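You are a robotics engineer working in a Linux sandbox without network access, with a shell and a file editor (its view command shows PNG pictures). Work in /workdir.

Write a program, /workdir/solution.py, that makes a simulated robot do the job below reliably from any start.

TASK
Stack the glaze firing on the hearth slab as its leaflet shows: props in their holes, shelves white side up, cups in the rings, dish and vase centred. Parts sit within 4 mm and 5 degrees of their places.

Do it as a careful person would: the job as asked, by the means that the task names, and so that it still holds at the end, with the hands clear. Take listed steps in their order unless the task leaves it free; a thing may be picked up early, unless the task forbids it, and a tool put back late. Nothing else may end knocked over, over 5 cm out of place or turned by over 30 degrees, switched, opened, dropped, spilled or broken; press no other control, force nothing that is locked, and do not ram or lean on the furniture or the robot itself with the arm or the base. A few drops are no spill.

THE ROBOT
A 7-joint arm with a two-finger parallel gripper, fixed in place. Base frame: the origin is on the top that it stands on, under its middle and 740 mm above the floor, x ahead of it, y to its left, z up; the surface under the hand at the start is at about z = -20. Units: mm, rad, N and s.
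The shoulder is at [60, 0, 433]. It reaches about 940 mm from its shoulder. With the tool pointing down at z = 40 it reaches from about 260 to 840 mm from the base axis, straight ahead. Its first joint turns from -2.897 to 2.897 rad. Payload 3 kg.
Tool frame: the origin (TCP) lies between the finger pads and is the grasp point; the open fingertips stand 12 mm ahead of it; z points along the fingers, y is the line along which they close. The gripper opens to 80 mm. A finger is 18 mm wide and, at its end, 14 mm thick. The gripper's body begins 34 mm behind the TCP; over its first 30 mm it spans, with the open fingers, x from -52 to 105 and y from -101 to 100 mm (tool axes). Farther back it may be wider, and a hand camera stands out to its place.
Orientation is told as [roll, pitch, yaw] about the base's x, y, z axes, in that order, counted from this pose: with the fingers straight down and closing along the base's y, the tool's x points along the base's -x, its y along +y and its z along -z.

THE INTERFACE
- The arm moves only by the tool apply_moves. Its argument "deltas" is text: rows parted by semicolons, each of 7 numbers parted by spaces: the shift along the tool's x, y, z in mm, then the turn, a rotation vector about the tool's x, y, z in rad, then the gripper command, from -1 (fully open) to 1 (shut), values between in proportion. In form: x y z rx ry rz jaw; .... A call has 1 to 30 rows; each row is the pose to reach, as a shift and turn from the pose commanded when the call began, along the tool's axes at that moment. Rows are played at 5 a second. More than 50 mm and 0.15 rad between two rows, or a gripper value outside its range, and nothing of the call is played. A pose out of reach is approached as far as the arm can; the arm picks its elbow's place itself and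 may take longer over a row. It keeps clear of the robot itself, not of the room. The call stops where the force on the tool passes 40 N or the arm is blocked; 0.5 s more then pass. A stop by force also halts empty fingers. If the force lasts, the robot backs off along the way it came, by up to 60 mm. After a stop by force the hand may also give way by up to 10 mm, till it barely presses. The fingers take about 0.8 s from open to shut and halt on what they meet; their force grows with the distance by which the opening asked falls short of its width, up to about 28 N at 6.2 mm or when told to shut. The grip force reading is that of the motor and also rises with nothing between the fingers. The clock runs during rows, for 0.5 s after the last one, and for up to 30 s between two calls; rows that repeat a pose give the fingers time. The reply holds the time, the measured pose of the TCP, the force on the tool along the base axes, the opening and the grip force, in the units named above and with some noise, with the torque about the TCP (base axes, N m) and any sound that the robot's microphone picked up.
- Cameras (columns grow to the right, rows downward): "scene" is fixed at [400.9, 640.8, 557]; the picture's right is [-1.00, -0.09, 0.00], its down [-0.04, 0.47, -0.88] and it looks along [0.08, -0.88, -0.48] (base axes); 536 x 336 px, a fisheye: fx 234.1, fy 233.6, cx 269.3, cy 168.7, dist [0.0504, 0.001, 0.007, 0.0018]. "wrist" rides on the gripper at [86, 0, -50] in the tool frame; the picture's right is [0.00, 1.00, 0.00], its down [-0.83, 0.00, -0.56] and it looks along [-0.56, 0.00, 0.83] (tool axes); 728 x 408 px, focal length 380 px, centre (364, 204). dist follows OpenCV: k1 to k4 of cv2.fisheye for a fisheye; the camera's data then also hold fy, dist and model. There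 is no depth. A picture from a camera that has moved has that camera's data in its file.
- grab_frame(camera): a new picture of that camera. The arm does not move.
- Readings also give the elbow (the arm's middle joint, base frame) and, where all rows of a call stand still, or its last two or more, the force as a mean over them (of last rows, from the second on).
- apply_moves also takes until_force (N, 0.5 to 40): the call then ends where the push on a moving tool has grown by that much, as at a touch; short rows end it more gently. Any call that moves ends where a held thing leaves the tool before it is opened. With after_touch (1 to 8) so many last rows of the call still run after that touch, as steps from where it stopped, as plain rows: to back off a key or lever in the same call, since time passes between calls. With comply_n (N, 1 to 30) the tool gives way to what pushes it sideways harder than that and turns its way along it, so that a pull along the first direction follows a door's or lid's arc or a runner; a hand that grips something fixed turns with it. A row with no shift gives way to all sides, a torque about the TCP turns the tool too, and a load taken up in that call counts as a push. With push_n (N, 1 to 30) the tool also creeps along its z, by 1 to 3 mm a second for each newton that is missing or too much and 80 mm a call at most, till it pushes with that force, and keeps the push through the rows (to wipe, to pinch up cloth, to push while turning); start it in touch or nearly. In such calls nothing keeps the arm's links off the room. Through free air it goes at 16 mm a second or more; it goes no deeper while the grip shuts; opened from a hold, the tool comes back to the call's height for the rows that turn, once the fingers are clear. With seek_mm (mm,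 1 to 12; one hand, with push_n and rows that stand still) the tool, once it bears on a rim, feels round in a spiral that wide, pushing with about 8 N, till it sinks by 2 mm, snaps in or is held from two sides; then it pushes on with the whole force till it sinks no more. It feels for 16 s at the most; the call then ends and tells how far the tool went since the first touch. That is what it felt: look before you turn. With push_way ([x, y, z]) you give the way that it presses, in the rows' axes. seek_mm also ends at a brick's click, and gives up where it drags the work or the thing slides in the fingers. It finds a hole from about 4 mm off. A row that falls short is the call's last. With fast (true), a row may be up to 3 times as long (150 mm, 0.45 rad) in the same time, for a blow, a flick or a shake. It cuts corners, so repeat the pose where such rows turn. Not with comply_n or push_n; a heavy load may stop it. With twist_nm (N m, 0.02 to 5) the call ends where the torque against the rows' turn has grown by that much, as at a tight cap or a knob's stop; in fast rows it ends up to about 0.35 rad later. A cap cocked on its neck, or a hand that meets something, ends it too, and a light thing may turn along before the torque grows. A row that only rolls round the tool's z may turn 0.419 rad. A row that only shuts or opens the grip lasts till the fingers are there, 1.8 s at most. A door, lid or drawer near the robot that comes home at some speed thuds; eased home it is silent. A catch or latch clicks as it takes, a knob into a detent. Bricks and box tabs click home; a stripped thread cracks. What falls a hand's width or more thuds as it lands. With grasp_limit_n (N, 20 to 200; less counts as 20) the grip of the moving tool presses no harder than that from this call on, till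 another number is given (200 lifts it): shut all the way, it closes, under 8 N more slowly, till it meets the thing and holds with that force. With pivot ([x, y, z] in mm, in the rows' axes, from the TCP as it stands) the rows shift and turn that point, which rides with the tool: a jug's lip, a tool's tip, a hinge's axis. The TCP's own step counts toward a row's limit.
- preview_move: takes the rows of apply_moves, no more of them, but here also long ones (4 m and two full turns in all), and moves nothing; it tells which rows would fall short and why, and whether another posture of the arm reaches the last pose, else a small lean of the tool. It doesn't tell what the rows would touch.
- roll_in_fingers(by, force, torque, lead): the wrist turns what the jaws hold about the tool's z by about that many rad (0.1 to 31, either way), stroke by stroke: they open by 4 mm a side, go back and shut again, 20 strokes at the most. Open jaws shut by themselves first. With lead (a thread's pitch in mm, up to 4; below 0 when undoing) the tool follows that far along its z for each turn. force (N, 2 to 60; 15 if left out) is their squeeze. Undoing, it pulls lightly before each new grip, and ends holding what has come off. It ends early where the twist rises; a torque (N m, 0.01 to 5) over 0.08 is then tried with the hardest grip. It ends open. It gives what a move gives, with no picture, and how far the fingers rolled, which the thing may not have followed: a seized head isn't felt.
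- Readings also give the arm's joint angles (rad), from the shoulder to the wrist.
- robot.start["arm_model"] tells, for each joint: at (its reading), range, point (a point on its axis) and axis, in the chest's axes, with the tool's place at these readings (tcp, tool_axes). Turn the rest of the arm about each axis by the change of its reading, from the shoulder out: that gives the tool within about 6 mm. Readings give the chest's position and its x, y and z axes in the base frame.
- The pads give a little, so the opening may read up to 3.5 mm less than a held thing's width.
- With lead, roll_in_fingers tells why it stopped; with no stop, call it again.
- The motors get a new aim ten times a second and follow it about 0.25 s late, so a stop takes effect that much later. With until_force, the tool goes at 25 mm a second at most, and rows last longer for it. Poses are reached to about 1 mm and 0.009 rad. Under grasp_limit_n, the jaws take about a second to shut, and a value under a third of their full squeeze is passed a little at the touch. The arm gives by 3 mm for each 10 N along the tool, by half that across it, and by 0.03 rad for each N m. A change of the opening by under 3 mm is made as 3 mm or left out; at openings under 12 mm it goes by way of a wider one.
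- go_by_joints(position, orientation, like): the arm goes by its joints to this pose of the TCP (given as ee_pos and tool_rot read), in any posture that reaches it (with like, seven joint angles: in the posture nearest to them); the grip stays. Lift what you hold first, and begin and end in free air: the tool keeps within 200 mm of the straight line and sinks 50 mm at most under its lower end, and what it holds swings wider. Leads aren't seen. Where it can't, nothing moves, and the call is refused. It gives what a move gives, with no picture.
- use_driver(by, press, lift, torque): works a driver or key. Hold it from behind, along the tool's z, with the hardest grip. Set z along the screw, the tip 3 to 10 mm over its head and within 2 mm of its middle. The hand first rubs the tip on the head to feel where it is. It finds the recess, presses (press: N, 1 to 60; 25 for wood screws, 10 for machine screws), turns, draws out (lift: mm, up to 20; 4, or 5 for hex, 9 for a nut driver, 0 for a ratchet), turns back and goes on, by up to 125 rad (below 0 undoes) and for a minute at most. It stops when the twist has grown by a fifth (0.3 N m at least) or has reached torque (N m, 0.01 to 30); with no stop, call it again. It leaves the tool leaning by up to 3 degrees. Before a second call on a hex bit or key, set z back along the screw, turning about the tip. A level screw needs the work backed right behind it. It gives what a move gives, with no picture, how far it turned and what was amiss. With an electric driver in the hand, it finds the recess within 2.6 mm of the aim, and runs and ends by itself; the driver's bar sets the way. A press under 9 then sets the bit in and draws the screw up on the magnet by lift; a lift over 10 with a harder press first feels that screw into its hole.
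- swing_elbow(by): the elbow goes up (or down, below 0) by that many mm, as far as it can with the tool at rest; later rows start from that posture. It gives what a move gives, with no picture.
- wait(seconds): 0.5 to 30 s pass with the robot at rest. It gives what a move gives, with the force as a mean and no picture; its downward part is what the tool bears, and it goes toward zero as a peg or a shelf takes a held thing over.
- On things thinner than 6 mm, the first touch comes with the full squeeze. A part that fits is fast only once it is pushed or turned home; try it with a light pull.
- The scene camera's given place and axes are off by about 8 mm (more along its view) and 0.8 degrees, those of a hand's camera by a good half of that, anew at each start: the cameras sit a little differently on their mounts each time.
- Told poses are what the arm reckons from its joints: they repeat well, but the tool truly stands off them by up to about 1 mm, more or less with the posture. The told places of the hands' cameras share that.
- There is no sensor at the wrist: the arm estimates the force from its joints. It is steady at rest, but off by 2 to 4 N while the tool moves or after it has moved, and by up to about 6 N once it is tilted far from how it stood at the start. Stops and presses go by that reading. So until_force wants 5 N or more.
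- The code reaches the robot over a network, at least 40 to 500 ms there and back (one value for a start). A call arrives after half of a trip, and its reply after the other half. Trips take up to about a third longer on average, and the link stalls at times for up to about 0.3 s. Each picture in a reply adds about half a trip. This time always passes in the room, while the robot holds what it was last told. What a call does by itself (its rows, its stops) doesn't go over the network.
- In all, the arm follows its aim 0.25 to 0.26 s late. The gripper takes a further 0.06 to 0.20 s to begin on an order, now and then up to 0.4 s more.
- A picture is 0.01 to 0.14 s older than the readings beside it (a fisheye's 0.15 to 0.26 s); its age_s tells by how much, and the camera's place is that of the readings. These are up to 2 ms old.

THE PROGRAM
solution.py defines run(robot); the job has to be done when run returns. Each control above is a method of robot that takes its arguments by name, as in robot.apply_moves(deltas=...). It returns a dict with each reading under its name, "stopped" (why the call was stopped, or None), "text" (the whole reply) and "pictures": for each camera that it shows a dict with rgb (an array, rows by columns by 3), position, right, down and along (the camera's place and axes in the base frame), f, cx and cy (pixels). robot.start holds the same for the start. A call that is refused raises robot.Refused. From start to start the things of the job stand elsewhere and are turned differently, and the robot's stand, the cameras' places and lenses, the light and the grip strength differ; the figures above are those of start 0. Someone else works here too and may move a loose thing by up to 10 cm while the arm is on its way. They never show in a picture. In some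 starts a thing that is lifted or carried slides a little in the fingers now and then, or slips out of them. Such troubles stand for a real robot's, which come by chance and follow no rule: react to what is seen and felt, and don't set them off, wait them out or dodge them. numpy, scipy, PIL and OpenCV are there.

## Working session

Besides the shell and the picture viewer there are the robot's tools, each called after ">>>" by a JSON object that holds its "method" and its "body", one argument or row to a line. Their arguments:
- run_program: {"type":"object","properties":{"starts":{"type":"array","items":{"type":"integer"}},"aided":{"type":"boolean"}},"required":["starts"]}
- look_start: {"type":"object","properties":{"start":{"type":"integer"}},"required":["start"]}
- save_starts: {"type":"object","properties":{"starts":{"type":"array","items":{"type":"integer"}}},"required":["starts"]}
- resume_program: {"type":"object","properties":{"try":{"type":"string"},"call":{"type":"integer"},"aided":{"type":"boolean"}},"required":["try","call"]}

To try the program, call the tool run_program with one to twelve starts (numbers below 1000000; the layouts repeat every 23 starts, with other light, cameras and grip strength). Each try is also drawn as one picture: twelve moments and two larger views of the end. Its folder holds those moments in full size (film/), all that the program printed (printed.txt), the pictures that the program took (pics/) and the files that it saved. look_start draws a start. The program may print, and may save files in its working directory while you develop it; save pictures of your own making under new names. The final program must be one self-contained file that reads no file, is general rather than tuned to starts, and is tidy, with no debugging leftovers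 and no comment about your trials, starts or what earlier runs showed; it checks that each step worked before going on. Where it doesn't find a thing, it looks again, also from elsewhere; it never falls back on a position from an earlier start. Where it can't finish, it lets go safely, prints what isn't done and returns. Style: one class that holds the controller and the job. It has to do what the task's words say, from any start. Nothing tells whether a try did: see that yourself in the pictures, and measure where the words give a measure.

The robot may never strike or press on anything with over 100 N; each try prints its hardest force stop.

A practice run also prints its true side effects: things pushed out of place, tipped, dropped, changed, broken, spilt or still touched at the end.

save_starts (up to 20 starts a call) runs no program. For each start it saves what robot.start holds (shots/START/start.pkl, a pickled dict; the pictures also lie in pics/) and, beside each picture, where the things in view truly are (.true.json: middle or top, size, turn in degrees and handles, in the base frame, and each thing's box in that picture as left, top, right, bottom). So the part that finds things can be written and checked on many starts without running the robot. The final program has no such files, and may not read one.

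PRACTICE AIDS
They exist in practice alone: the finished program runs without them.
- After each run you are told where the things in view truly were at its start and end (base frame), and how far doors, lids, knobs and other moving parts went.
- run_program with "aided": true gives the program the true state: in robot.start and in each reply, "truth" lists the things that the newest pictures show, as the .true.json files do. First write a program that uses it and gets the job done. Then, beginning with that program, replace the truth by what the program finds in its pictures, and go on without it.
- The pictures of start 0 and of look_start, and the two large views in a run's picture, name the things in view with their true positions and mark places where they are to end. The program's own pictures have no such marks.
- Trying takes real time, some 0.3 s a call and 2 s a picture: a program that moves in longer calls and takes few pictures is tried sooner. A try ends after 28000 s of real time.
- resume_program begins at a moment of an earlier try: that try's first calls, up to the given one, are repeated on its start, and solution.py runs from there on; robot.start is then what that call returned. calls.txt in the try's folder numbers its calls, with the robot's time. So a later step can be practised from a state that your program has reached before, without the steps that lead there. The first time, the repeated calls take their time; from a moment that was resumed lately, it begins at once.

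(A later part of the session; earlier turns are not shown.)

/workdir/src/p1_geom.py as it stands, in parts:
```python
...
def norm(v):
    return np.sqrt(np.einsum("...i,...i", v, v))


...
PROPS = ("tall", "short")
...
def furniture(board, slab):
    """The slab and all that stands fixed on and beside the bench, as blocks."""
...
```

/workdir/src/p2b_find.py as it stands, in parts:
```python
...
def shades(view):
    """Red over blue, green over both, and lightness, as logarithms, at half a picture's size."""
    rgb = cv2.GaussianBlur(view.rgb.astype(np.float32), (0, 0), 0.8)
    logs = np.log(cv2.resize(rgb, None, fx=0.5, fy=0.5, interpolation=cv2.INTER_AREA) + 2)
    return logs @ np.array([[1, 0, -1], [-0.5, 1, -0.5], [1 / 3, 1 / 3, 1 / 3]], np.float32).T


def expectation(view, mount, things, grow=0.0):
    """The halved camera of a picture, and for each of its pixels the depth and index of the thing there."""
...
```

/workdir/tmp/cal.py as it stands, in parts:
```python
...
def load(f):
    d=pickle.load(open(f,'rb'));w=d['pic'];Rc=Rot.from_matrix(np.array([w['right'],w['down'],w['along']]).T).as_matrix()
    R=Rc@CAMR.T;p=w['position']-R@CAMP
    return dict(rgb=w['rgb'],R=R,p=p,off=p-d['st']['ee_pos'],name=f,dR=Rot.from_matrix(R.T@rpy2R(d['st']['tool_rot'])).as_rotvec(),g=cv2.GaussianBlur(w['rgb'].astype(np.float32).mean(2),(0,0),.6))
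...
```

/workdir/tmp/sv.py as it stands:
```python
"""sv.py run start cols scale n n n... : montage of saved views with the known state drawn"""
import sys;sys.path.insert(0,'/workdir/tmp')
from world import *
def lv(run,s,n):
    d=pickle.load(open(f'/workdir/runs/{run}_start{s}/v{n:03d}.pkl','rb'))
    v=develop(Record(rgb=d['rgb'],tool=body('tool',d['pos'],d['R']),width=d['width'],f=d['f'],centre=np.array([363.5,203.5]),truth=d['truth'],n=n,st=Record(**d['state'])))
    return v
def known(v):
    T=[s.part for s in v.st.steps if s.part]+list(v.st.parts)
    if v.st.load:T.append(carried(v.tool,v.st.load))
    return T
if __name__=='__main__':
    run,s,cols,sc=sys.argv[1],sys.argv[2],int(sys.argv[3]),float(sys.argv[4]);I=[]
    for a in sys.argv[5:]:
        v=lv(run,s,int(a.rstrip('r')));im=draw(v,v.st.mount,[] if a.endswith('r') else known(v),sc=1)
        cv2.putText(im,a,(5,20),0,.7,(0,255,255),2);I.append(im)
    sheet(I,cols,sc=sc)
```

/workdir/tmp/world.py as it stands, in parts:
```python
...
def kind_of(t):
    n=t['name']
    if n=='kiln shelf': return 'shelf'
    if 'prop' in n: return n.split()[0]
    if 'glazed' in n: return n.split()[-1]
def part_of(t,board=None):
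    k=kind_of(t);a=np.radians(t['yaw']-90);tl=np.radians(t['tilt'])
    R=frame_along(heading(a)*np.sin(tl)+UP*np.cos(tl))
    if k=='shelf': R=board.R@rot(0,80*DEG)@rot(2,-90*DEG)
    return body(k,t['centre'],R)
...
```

>>> {"method": "run_program", "body": {
  "starts": [33,44,47,53,55,59,48,50,54,57,58,61],
  "aided": true
}}

```text
start 33: the program ran to its end; ended at 707 s after 504 calls; force stops 0; side effects: none; picture: runs/019_start33/film.png
truly, at the start (base frame, mm): tall kiln prop middle [553.0, 379.0, 19.0], turned 110.0 degrees; tall kiln prop middle [626.0, 449.0, 31.0], turned 167.0 degrees; tall kiln prop middle [515.0, 656.0, -7.0], turned -44.0 degrees; glazed sake cup middle [742.0, -3.0, 12.0], turned 57.0 degrees; glazed sake cup middle [787.0, 53.0, 12.0], turned -101.0 degrees; glazed sake cup middle [903.0, 101.0, 12.0], turned -168.0 degrees; kiln shelf middle [372.0, 422.0, 71.0], turned 141.0 degrees; short kiln prop middle [694.0, 368.0, 19.0], turned -98.0 degrees; short kiln prop middle [557.0, 594.0, -7.0], turned 136.0 degrees; short kiln prop middle [408.0, 640.0, 1.0], turned 162.0 degrees; glazed salt dish middle [666.0, 25.0, 7.0], turned -63.0 degrees; kiln shelf middle [312.0, 362.0, 71.0], turned 141.0 degrees; glazed posy vase middle [856.0, -38.0, 33.0], turned 130.0 degrees; hearth slab middle [605.0, 251.0, 5.0], turned 135.0 degrees; kiln board middle [608.0, 254.0, 1.0], turned 135.0 degrees; leaflet middle [252.0, 209.0, 113.0], turned 135.0 degrees
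truly, at the end (base frame, mm): tall kiln prop middle [592.0, 317.0, 52.0], turned 162.0 degrees; glazed sake cup middle [565.0, 266.0, 37.0], turned 3.0 degrees; kiln shelf middle [608.0, 254.0, 147.0], turned 134.0 degrees; short kiln prop middle [592.0, 316.0, 120.0], turned -103.0 degrees; short kiln prop middle [563.0, 210.0, 120.0], turned 102.0 degrees; short kiln prop middle [669.0, 238.0, 120.0], turned 177.0 degrees; kiln shelf middle [609.0, 255.0, 92.0], turned -105.0 degrees; glazed posy vase middle [608.0, 255.0, 193.0], turned 165.0 degrees; hearth slab middle [605.0, 251.0, 5.0], turned 135.0 degrees; kiln board middle [608.0, 254.0, 1.0], turned 135.0 degrees
Looking again: the shelf would not go to its place.
The firing is stacked.
t 707.1 calls 503 cpu 69

start 44: the program ran to its end; ended at 734 s after 495 calls; force stops 0; side effects: none; picture: runs/019_start44/film.png
truly, at the start (base frame, mm): tall kiln prop middle [515.0, 506.0, 31.0], turned -75.0 degrees; tall kiln prop middle [651.0, 436.0, 31.0], turned 17.0 degrees; tall kiln prop middle [402.0, 424.0, 5.0], turned 137.0 degrees; glazed sake cup middle [671.0, 128.0, 12.0], turned 135.0 degrees; glazed sake cup middle [696.0, 47.0, 12.0], turned 118.0 degrees; glazed sake cup middle [762.0, 144.0, 12.0], turned 136.0 degrees; kiln shelf middle [302.0, 493.0, 71.0], turned 141.0 degrees; short kiln prop middle [563.0, 586.0, -7.0], turned -44.0 degrees; short kiln prop middle [467.0, 679.0, -7.0], turned 131.0 degrees; short kiln prop middle [287.0, 634.0, 19.0], turned -13.0 degrees; glazed salt dish middle [729.0, 376.0, 3.0], turned -87.0 degrees; kiln shelf middle [242.0, 433.0, 71.0], turned 141.0 degrees; glazed posy vase middle [892.0, 190.0, 33.0],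 turned 166.0 degrees; leaflet middle [181.0, 280.0, 113.0], turned 135.0 degrees; shipping label middle [81.0, 672.0, 55.0], turned 135.0 degrees; label feeder middle [54.0, 645.0, 18.0], turned 135.0 degrees
truly, at the end (base frame, mm): kiln shelf middle [538.0, 324.0, 147.0], turned 135.0 degrees; short kiln prop middle [493.0, 278.0, 120.0], turned -96.0 degrees; short kiln prop middle [599.0, 308.0, 120.0], turned 24.0 degrees; short kiln prop middle [521.0, 386.0, 120.0], turned -48.0 degrees; kiln shelf middle [537.0, 324.0, 92.0], turned -105.0 degrees; glazed posy vase middle [537.0, 325.0, 193.0], turned -171.0 degrees; hearth slab middle [534.0, 322.0, 5.0], turned 135.0 degrees; kiln board middle [537.0, 325.0, 1.0], turned 135.0 degrees
Looking again: the tall prop slipped out of the fingers.
The firing is stacked.
t 734.1 calls 495 cpu 88

start 47: the program ran to its end; ended at 700 s after 476 calls; force stops 0; side effects: none; picture: runs/019_start47/film.png
truly, at the start (base frame, mm): tall kiln prop middle [585.0, 456.0, 31.0], turned 10.0 degrees; tall kiln prop middle [524.0, 500.0, 31.0], turned -94.0 degrees; tall kiln prop middle [271.0, 693.0, -7.0], turned 45.0 degrees; glazed sake cup middle [846.0, 73.0, 12.0], turned -66.0 degrees; glazed sake cup middle [764.0, 106.0, 12.0], turned -155.0 degrees; glazed sake cup middle [810.0, -26.0, 0.0], turned 45.0 degrees; kiln shelf middle [302.0, 493.0, 71.0], turned 141.0 degrees; short kiln prop middle [627.0, 413.0, 19.0], turned 148.0 degrees; short kiln prop middle [340.0, 728.0, -5.0], turned 44.0 degrees; short kiln prop middle [454.0, 698.0, -7.0], turned 135.0 degrees; glazed salt dish middle [817.0, 204.0, 7.0], turned -108.0 degrees; kiln shelf middle [242.0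, 432.0, 71.0], turned 141.0 degrees; glazed posy vase middle [615.0, 80.0, 33.0], turned 95.0 degrees; leaflet middle [181.0, 280.0, 113.0], turned 135.0 degrees; hearth slab middle [534.0, 322.0, 5.0], turned 135.0 degrees; kiln board middle [537.0, 325.0, 1.0], turned 135.0 degrees
truly, at the end (base frame, mm): tall kiln prop middle [520.0, 387.0, 52.0], turned -99.0 degrees; glazed sake cup middle [493.0, 337.0, 37.0], turned -30.0 degrees; kiln shelf middle [537.0, 324.0, 147.0], turned 134.0 degrees; short kiln prop middle [521.0, 386.0, 120.0], turned 143.0 degrees; short kiln prop middle [600.0, 308.0, 120.0], turned -134.0 degrees; short kiln prop middle [492.0, 279.0, 120.0], turned 14.0 degrees; kiln shelf middle [537.0, 325.0, 92.0], turned -105.0 degrees; glazed posy vase middle [537.0, 325.0, 193.0], turned 129.0 degrees; hearth slab middle [534.0, 322.0, 5.0], turned 135.0 degrees; kiln board middle [537.0, 325.0, 1.0], turned 135.0 degrees
truly, parts that move: eyelet press lever turns from 0 (shut) to 75 (open) degrees: -0 at the start, -0 to -0 on the way, -0 at the end
Looking again: the tall prop slipped out of the fingers.
The firing is stacked.
t 699.4 calls 476 cpu 102

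start 53: the program ran to its end; ended at 637 s after 442 calls; force stops 0; side effects: none; picture: runs/019_start53/film.png
truly, at the start (base frame, mm): tall kiln prop middle [645.0, 399.0, 31.0], turned -125.0 degrees; tall kiln prop middle [618.0, 468.0, 31.0], turned 9.0 degrees; tall kiln prop middle [546.0, 613.0, -7.0], turned -43.0 degrees; glazed sake cup middle [861.0, 205.0, 12.0], turned -41.0 degrees; glazed sake cup middle [767.0, 97.0, 12.0], turned -41.0 degrees; glazed sake cup middle [709.0, 369.0, 12.0], turned 117.0 degrees; kiln shelf middle [337.0, 457.0, 71.0], turned 141.0 degrees; short kiln prop middle [745.0, 324.0, 19.0], turned -14.0 degrees; short kiln prop middle [358.0, 698.0, -7.0], turned -131.0 degrees; short kiln prop middle [373.0, 494.0, 18.0], turned 128.0 degrees; glazed salt dish middle [603.0, 78.0, 7.0], turned 26.0 degrees; kiln shelf middle [277.0, 397.0, 71.0], turned 141.0 degrees; glazed posy vase middle [843.0, 10.0, 33.0], turned 171.0 degrees; leaflet middle [217.0, 245.0, 113.0], turned 135.0 degrees; hearth slab middle [569.0, 286.0, 5.0], turned 135.0 degrees; kiln board middle [573.0, 290.0, 1.0], turned 135.0 degrees
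truly, at the end (base frame, mm): tall kiln prop middle [557.0, 352.0, 52.0], turned 5.0 degrees; tall kiln prop middle [528.0, 245.0, 52.0], turned -16.0 degrees; glazed sake cup middle [529.0, 302.0, 37.0], turned 141.0 degrees; kiln shelf middle [574.0, 290.0, 147.0], turned 135.0 degrees; short kiln prop middle [557.0, 351.0, 120.0], turned -1.0 degrees; short kiln prop middle [636.0, 272.0, 120.0], turned -21.0 degrees; short kiln prop middle [529.0, 245.0, 120.0], turned 23.0 degrees; kiln shelf middle [574.0, 289.0, 92.0], turned -105.0 degrees; glazed posy vase middle [574.0, 290.0, 193.0], turned -163.0 degrees; hearth slab middle [569.0, 286.0, 5.0], turned 135.0 degrees; kiln board middle [573.0, 290.0, 1.0], turned 135.0 degrees
Looking again: the tall prop is not between the fingers.
The firing is stacked.
t 637.1 calls 442 cpu 68

start 55: the program ran to its end; ended at 622 s after 433 calls; force stops 0; side effects: none; picture: runs/019_start55/film.png
truly, at the start (base frame, mm): tall kiln prop middle [394.0, 479.0, 31.0], turned -120.0 degrees; tall kiln prop middle [385.0, 555.0, 33.0], turned 135.0 degrees; tall kiln prop middle [512.0, 501.0, 31.0], turned 28.0 degrees; glazed sake cup middle [599.0, 474.0, 12.0], turned 113.0 degrees; glazed sake cup middle [766.0, 255.0, 12.0], turned 88.0 degrees; glazed sake cup middle [657.0, 10.0, 12.0], turned 17.0 degrees; kiln shelf middle [302.0, 493.0, 71.0], turned 141.0 degrees; short kiln prop middle [683.0, 393.0, 19.0], turned 90.0 degrees; short kiln prop middle [353.0, 525.0, 19.0], turned 147.0 degrees; short kiln prop middle [361.0, 702.0, 19.0], turned -143.0 degrees; glazed salt dish middle [735.0, 136.0, 7.0], turned -64.0 degrees; kiln shelf middle [242.0, 432.0, 71.0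], turned 141.0 degrees; glazed posy vase middle [911.0, 164.0, 33.0], turned -125.0 degrees; leaflet middle [181.0, 280.0, 113.0], turned 135.0 degrees; hearth slab middle [534.0, 322.0, 5.0], turned 135.0 degrees; kiln board middle [537.0, 325.0, 1.0], turned 135.0 degrees
truly, at the end (base frame, mm): tall kiln prop middle [521.0, 386.0, 52.0], turned 110.0 degrees; tall kiln prop middle [492.0, 280.0, 52.0], turned 13.0 degrees; glazed sake cup middle [493.0, 337.0, 37.0], turned -138.0 degrees; kiln shelf middle [537.0, 325.0, 147.0], turned 135.0 degrees; short kiln prop middle [492.0, 279.0, 120.0], turned 85.0 degrees; short kiln prop middle [599.0, 307.0, 120.0], turned 112.0 degrees; short kiln prop middle [521.0, 386.0, 120.0], turned -168.0 degrees; kiln shelf middle [538.0, 324.0, 92.0], turned -105.0 degrees; glazed posy vase middle [538.0, 325.0, 193.0], turned 0.0 degrees; hearth slab middle [534.0, 322.0, 5.0], turned 135.0 degrees; kiln board middle [537.0, 325.0, 1.0], turned 135.0 degrees
Looking again: the hand met something on its way to the dish.
The firing is stacked.
t 621.4 calls 433 cpu 72

start 59: the program ran to its end; ended at 769 s after 476 calls; force stops 0; side effects: none; picture: runs/019_start59/film.png
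truly, at the start (base frame, mm): tall kiln prop middle [439.0, 409.0, 31.0], turned 46.0 degrees; tall kiln prop middle [562.0, 495.0, 5.0], turned 44.0 degrees; tall kiln prop middle [295.0, 701.0, -5.0], turned -143.0 degrees; glazed sake cup middle [759.0, 170.0, 12.0], turned -158.0 degrees; glazed sake cup middle [680.0, 398.0, 12.0], turned -103.0 degrees; glazed sake cup middle [629.0, 60.0, 12.0], turned -10.0 degrees; kiln shelf middle [302.0, 493.0, 71.0], turned 141.0 degrees; short kiln prop middle [479.0, 450.0, 5.0], turned 45.0 degrees; short kiln prop middle [414.0, 740.0, -7.0], turned -45.0 degrees; short kiln prop middle [631.0, 512.0, -7.0], turned 132.0 degrees; glazed salt dish middle [814.0, 20.0, 2.0], turned -107.0 degrees; kiln shelf middle [242.0, 432.0, 71.0], turned 141.0 degrees; glazed posy vase middle [767.0, 313.0, 33.0], turned 156.0 degrees; shipping label middle [81.0, 672.0, 55.0], turned 135.0 degrees; leaflet middle [181.0, 280.0, 113.0], turned 135.0 degrees; label feeder middle [54.0, 645.0, 18.0], turned 135.0 degrees
truly, at the end (base frame, mm): tall kiln prop middle [521.0, 386.0, 52.0], turned 41.0 degrees; glazed sake cup middle [493.0, 336.0, 37.0], turned -49.0 degrees; kiln shelf middle [539.0, 325.0, 147.0], turned 135.0 degrees; short kiln prop middle [601.0, 308.0, 120.0], turned 74.0 degrees; short kiln prop middle [523.0, 386.0, 120.0], turned -19.0 degrees; short kiln prop middle [493.0, 280.0, 120.0], turned -15.0 degrees; kiln shelf middle [539.0, 324.0, 92.0], turned -105.0 degrees; glazed posy vase middle [539.0, 325.0, 193.0], turned 171.0 degrees; hearth slab middle [534.0, 322.0, 5.0], turned 135.0 degrees; kiln board middle [537.0, 325.0, 1.0], turned 135.0 degrees
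The firing is stacked.
t 768.6 calls 476 cpu 72

start 48: the program ran to its end; ended at 1649 s after 845 calls; force stops 0; side effects: none; picture: runs/019_start48/film.png
truly, at the start (base frame, mm): tall kiln prop middle [627.0, 516.0, -5.0], turned -46.0 degrees; tall kiln prop middle [434.0, 425.0, 26.0], turned 29.0 degrees; tall kiln prop middle [581.0, 407.0, 31.0], turned 39.0 degrees; glazed sake cup middle [750.0, 201.0, 12.0], turned 52.0 degrees; glazed sake cup middle [813.0, 123.0, 12.0], turned 102.0 degrees; glazed sake cup middle [864.0, 175.0, 12.0], turned 20.0 degrees; kiln shelf middle [372.0, 422.0, 71.0], turned 141.0 degrees; short kiln prop middle [492.0, 660.0, -7.0], turned -45.0 degrees; short kiln prop middle [506.0, 342.0, 19.0], turned 158.0 degrees; short kiln prop middle [408.0, 469.0, 19.0], turned -176.0 degrees; glazed salt dish middle [655.0, 29.0, 7.0], turned -117.0 degrees; kiln shelf middle [312.0, 362.0, 71.0], turned 141.0 degrees; glazed posy vase middle [834.0, 4.0, 33.0], turned -109.0 degrees; leaflet middle [252.0, 209.0, 113.0], turned 135.0 degrees; shipping label middle [151.0, 601.0, 55.0], turned 135.0 degrees; label feeder middle [125.0, 574.0, 18.0], turned 135.0 degrees
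truly, at the end (base frame, mm): tall kiln prop middle [627.0, 516.0, -5.0], turned -46.0 degrees; tall kiln prop middle [434.0, 425.0, 26.0], turned 29.0 degrees; tall kiln prop middle [581.0, 407.0, 31.0], turned 39.0 degrees; glazed sake cup middle [750.0, 201.0, 12.0], turned 52.0 degrees; glazed sake cup middle [813.0, 123.0, 12.0], turned 102.0 degrees; glazed sake cup middle [864.0, 175.0, 12.0], turned 20.0 degrees; kiln shelf middle [372.0, 422.0, 71.0], turned 141.0 degrees; short kiln prop middle [492.0, 660.0, -7.0], turned -45.0 degrees; short kiln prop middle [506.0, 342.0, 19.0], turned 158.0 degrees; short kiln prop middle [408.0, 469.0, 19.0], turned -176.0 degrees; glazed salt dish middle [655.0, 29.0, 7.0], turned -117.0 degrees; kiln shelf middle [312.0, 362.0, 71.0], turned 141.0 degrees; glazed posy vase middle [834.0, 4.0, 33.0], turned -109.0 degrees; shipping label middle [151.0, 601.0, 55.0], turned 135.0 degrees; fern stamp middle [267.0, 653.0, -8.0], turned 131.0 degrees; leaflet middle [252.0, 209.0, 113.0], turned 135.0 degrees
truly, parts that move: eyelet press punch slides from 0 (shut) to 34 (open) mm: -0 at the start, -0 to -0 on the way, -0 at the end
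Looking again: there is no way to bring a tall prop to its place.
Looking again: there is no way to bring a tall prop to its place.
Looking again: there is no way to bring a tall prop to its place.
Looking again: there is no way to bring a tall prop to its place.
Looking again: there is no way to bring a tall prop to its place.
Looking again: there is no way to bring a tall prop to its place.
Stopped: dev limit. Not in place: tall prop, tall prop, tall prop, cup, cup, cup, shelf, short prop, short prop, short prop, dish, shelf, vase.
t 1648.5 calls 845 cpu 144

start 50: the program ran to its end; ended at 942 s after 489 calls; force stops 0; side effects: none; picture: runs/019_start50/film.png
truly, at the start (base frame, mm): tall kiln prop middle [586.0, 552.0, -7.0], turned 73.0 degrees; tall kiln prop middle [418.0, 392.0, 31.0], turned -118.0 degrees; tall kiln prop middle [333.0, 541.0, 31.0], turned -169.0 degrees; glazed sake cup middle [718.0, 175.0, 12.0], turned -140.0 degrees; glazed sake cup middle [808.0, 233.0, 12.0], turned -51.0 degrees; glazed sake cup middle [622.0, 114.0, 12.0], turned -47.0 degrees; kiln shelf middle [302.0, 493.0, 71.0], turned 141.0 degrees; short kiln prop middle [669.0, 404.0, 19.0], turned 0.0 degrees; short kiln prop middle [562.0, 479.0, 19.0], turned 72.0 degrees; short kiln prop middle [458.0, 435.0, 19.0], turned 108.0 degrees; glazed salt dish middle [822.0, 47.0, 7.0], turned -78.0 degrees; kiln shelf middle [242.0, 432.0, 71.0], turned 141.0 degrees; glazed posy vase middle [735.0, 275.0, 33.0], turned 53.0 degrees; hearth slab middle [534.0, 322.0, 5.0], turned 135.0 degrees; kiln board middle [537.0, 325.0, 1.0], turned 135.0 degrees; leaflet middle [504.0, -27.0, 113.0], turned 135.0 degrees
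truly, at the end (base frame, mm): tall kiln prop middle [521.0, 386.0, 52.0], turned -41.0 degrees; glazed sake cup middle [494.0, 337.0, 37.0], turned 7.0 degrees; kiln shelf middle [537.0, 326.0, 147.0], turned 135.0 degrees; short kiln prop middle [600.0, 308.0, 120.0], turned -5.0 degrees; short kiln prop middle [521.0, 387.0, 120.0], turned 5.0 degrees; short kiln prop middle [492.0, 279.0, 120.0], turned 94.0 degrees; kiln shelf middle [538.0, 324.0, 92.0], turned -105.0 degrees; glazed posy vase middle [538.0, 325.0, 193.0], turned 70.0 degrees; hearth slab middle [534.0, 322.0, 5.0], turned 135.0 degrees; kiln board middle [537.0, 325.0, 1.0], turned 135.0 degrees
truly, parts that move: eyelet press lever turns from 0 (shut) to 75 (open) degrees: -0 at the start, -0 to -0 on the way, -0 at the end
The firing is stacked.
t 941.5 calls 489 cpu 108

start 54: the program ran to its end; ended at 681 s after 469 calls; force stops 0; side effects: none; picture: runs/019_start54/film.png
truly, at the start (base frame, mm): tall kiln prop middle [513.0, 647.0, -7.0], turned 136.0 degrees; tall kiln prop middle [510.0, 561.0, 31.0], turned 109.0 degrees; tall kiln prop middle [352.0, 478.0, 31.0], turned -16.0 degrees; glazed sake cup middle [647.0, 163.0, 12.0], turned -114.0 degrees; glazed sake cup middle [776.0, 172.0, 12.0], turned 132.0 degrees; glazed sake cup middle [670.0, 361.0, 12.0], turned 61.0 degrees; kiln shelf middle [231.0, 563.0, 71.0], turned 141.0 degrees; short kiln prop middle [290.0, 585.0, 19.0], turned 127.0 degrees; short kiln prop middle [546.0, 528.0, 19.0], turned 56.0 degrees; short kiln prop middle [223.0, 771.0, -6.0], turned 44.0 degrees; glazed salt dish middle [654.0, 454.0, 2.0], turned 30.0 degrees; kiln shelf middle [171.0, 503.0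, 71.0], turned 141.0 degrees; glazed posy vase middle [705.0, 112.0, 33.0], turned -68.0 degrees; hearth slab middle [463.0, 392.0, 5.0], turned 135.0 degrees; kiln board middle [467.0, 396.0, 1.0], turned 135.0 degrees; leaflet middle [111.0, 351.0, 113.0], turned 135.0 degrees
truly, at the end (base frame, mm): kiln shelf middle [467.0, 395.0, 147.0], turned -105.0 degrees; short kiln prop middle [450.0, 457.0, 120.0], turned 102.0 degrees; short kiln prop middle [529.0, 379.0, 120.0], turned 41.0 degrees; short kiln prop middle [421.0, 350.0, 120.0], turned 121.0 degrees; kiln shelf middle [467.0, 395.0, 92.0], turned -106.0 degrees; glazed posy vase middle [466.0, 395.0, 193.0], turned -43.0 degrees; hearth slab middle [463.0, 392.0, 5.0], turned 135.0 degrees; kiln board middle [467.0, 396.0, 1.0], turned 135.0 degrees
truly, parts that move: eyelet press lever turns from 0 (shut) to 75 (open) degrees: -0 at the start, -0 to -0 on the way, -0 at the end
Looking again: the vase is not where it was.
The firing is stacked.
t 681.0 calls 469 cpu 190

start 57: the program ran to its end; ended at 745 s after 450 calls; force stops 0; side effects: none; picture: runs/019_start57/film.png
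truly, at the start (base frame, mm): tall kiln prop middle [586.0, 257.0, 31.0], turned -170.0 degrees; tall kiln prop middle [646.0, 486.0, 31.0], turned -100.0 degrees; tall kiln prop middle [457.0, 515.0, 31.0], turned 48.0 degrees; glazed sake cup middle [677.0, 334.0, 12.0], turned 79.0 degrees; glazed sake cup middle [752.0, 380.0, 12.0], turned 136.0 degrees; glazed sake cup middle [875.0, 108.0, 0.0], turned -129.0 degrees; kiln shelf middle [302.0, 563.0, 71.0], turned 141.0 degrees; short kiln prop middle [508.0, 551.0, 19.0], turned 146.0 degrees; short kiln prop middle [552.0, 571.0, 19.0], turned -136.0 degrees; short kiln prop middle [378.0, 732.0, 21.0], turned 135.0 degrees; glazed salt dish middle [728.0, 146.0, 7.0], turned -98.0 degrees; kiln shelf middle [242.0, 503.0, 71.0], turned 141.0 degrees; glazed posy vase middle [673.0, 65.0, 33.0], turned 2.0 degrees; leaflet middle [466.0, 18.0, 113.0], turned 135.0 degrees
truly, at the end (base frame, mm): tall kiln prop middle [492.0, 351.0, 52.0], turned -154.0 degrees; tall kiln prop middle [522.0, 458.0, 52.0], turned 44.0 degrees; glazed sake cup middle [493.0, 408.0, 37.0], turned -177.0 degrees; kiln shelf middle [537.0, 394.0, 147.0], turned -105.0 degrees; short kiln prop middle [493.0, 350.0, 120.0], turned 131.0 degrees; short kiln prop middle [600.0, 378.0, 120.0], turned -151.0 degrees; short kiln prop middle [521.0, 457.0, 120.0], turned 110.0 degrees; kiln shelf middle [538.0, 395.0, 92.0], turned -105.0 degrees; glazed posy vase middle [538.0, 395.0, 193.0], turned 48.0 degrees; hearth slab middle [534.0, 392.0, 5.0], turned 135.0 degrees; kiln board middle [537.0, 396.0, 1.0], turned 135.0 degrees
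The firing is stacked.
t 744.9 calls 450 cpu 89

start 58: the program ran to its end; ended at 890 s after 540 calls; force stops 0; side effects: none; picture: runs/019_start58/film.png
truly, at the start (base frame, mm): tall kiln prop middle [383.0, 374.0, 5.0], turned 135.0 degrees; tall kiln prop middle [645.0, 439.0, -7.0], turned 134.0 degrees; tall kiln prop middle [445.0, 653.0, -7.0], turned -47.0 degrees; glazed sake cup middle [822.0, -84.0, 0.0], turned -139.0 degrees; glazed sake cup middle [803.0, 152.0, 12.0], turned -96.0 degrees; glazed sake cup middle [895.0, 57.0, 12.0], turned -76.0 degrees; kiln shelf middle [302.0, 422.0, 71.0], turned 141.0 degrees; short kiln prop middle [420.0, 181.0, 19.0], turned -157.0 degrees; short kiln prop middle [551.0, 442.0, 19.0], turned -54.0 degrees; short kiln prop middle [258.0, 598.0, -7.0], turned -136.0 degrees; glazed salt dish middle [705.0, -88.0, 7.0], turned -172.0 degrees; kiln shelf middle [242.0, 362.0, 71.0], turned 141.0 degrees; glazed posy vase middle [595.0, 28.0, 33.0], turned 101.0 degrees; leaflet middle [181.0, 210.0, 113.0], turned 135.0 degrees; hearth slab middle [534.0, 251.0, 5.0], turned 135.0 degrees; kiln board middle [537.0, 255.0, 1.0], turned 135.0 degrees
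truly, at the end (base frame, mm): tall kiln prop middle [521.0, 317.0, 52.0], turned -18.0 degrees; glazed sake cup middle [493.0, 267.0, 37.0], turned -99.0 degrees; glazed sake cup middle [572.0, 288.0, 37.0], turned 150.0 degrees; kiln shelf middle [539.0, 255.0, 147.0], turned 135.0 degrees; short kiln prop middle [601.0, 237.0, 120.0], turned -152.0 degrees; short kiln prop middle [523.0, 316.0, 120.0], turned -59.0 degrees; short kiln prop middle [494.0, 208.0, 120.0], turned -21.0 degrees; kiln shelf middle [539.0, 254.0, 92.0], turned -105.0 degrees; glazed posy vase middle [539.0, 254.0, 193.0], turned 126.0 degrees; hearth slab middle [534.0, 251.0, 5.0], turned 135.0 degrees; kiln board middle [537.0, 255.0, 1.0], turned 135.0 degrees
Looking again: the tall prop is not between the fingers.
The firing is stacked.
t 890.0 calls 540 cpu 121

start 61: the program ran to its end; ended at 988 s after 693 calls; force stops 0; side effects: none; picture: runs/019_start61/film.png
truly, at the start (base frame, mm): tall kiln prop middle [639.0, 353.0, 31.0], turned -43.0 degrees; tall kiln prop middle [478.0, 399.0, 31.0], turned -142.0 degrees; tall kiln prop middle [286.0, 621.0, -5.0], turned -139.0 degrees; glazed sake cup middle [791.0, 3.0, 12.0], turned -143.0 degrees; glazed sake cup middle [634.0, -4.0, 12.0], turned 27.0 degrees; glazed sake cup middle [820.0, 261.0, 0.0], turned -40.0 degrees; kiln shelf middle [302.0, 422.0, 71.0], turned 141.0 degrees; short kiln prop middle [534.0, 435.0, 19.0], turned 44.0 degrees; short kiln prop middle [400.0, 299.0, 19.0], turned 149.0 degrees; short kiln prop middle [343.0, 659.0, -5.0], turned 38.0 degrees; glazed salt dish middle [793.0, 126.0, 7.0], turned 72.0 degrees; kiln shelf middle [242.0, 362.0, 71.0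], turned 141.0 degrees; glazed posy vase middle [680.0, 159.0, 33.0], turned -143.0 degrees; leaflet middle [181.0, 209.0, 113.0], turned 135.0 degrees; hearth slab middle [534.0, 251.0, 5.0], turned 135.0 degrees; kiln board middle [537.0, 254.0, 1.0], turned 135.0 degrees
truly, at the end (base frame, mm): tall kiln prop middle [522.0, 317.0, 52.0], turned -156.0 degrees; tall kiln prop middle [493.0, 208.0, 52.0], turned 154.0 degrees; glazed sake cup middle [570.0, 288.0, 37.0], turned -127.0 degrees; glazed sake cup middle [494.0, 265.0, 37.0], turned -57.0 degrees; kiln shelf middle [538.0, 256.0, 147.0], turned 135.0 degrees; short kiln prop middle [601.0, 238.0, 120.0], turned 20.0 degrees; short kiln prop middle [521.0, 316.0, 120.0], turned 175.0 degrees; short kiln prop middle [493.0, 209.0, 120.0], turned 158.0 degrees; kiln shelf middle [539.0, 254.0, 92.0], turned -105.0 degrees; glazed posy vase middle [538.0, 254.0, 193.0], turned -128.0 degrees; hearth slab middle [534.0, 251.0, 5.0], turned 135.0 degrees; kiln board middle [537.0, 254.0, 1.0], turned 135.0 degrees
Looking again: the cup slipped out of the fingers.
Looking again: the short prop would not go to its place.
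The firing is stacked.
t 988.0 calls 693 cpu 119
```

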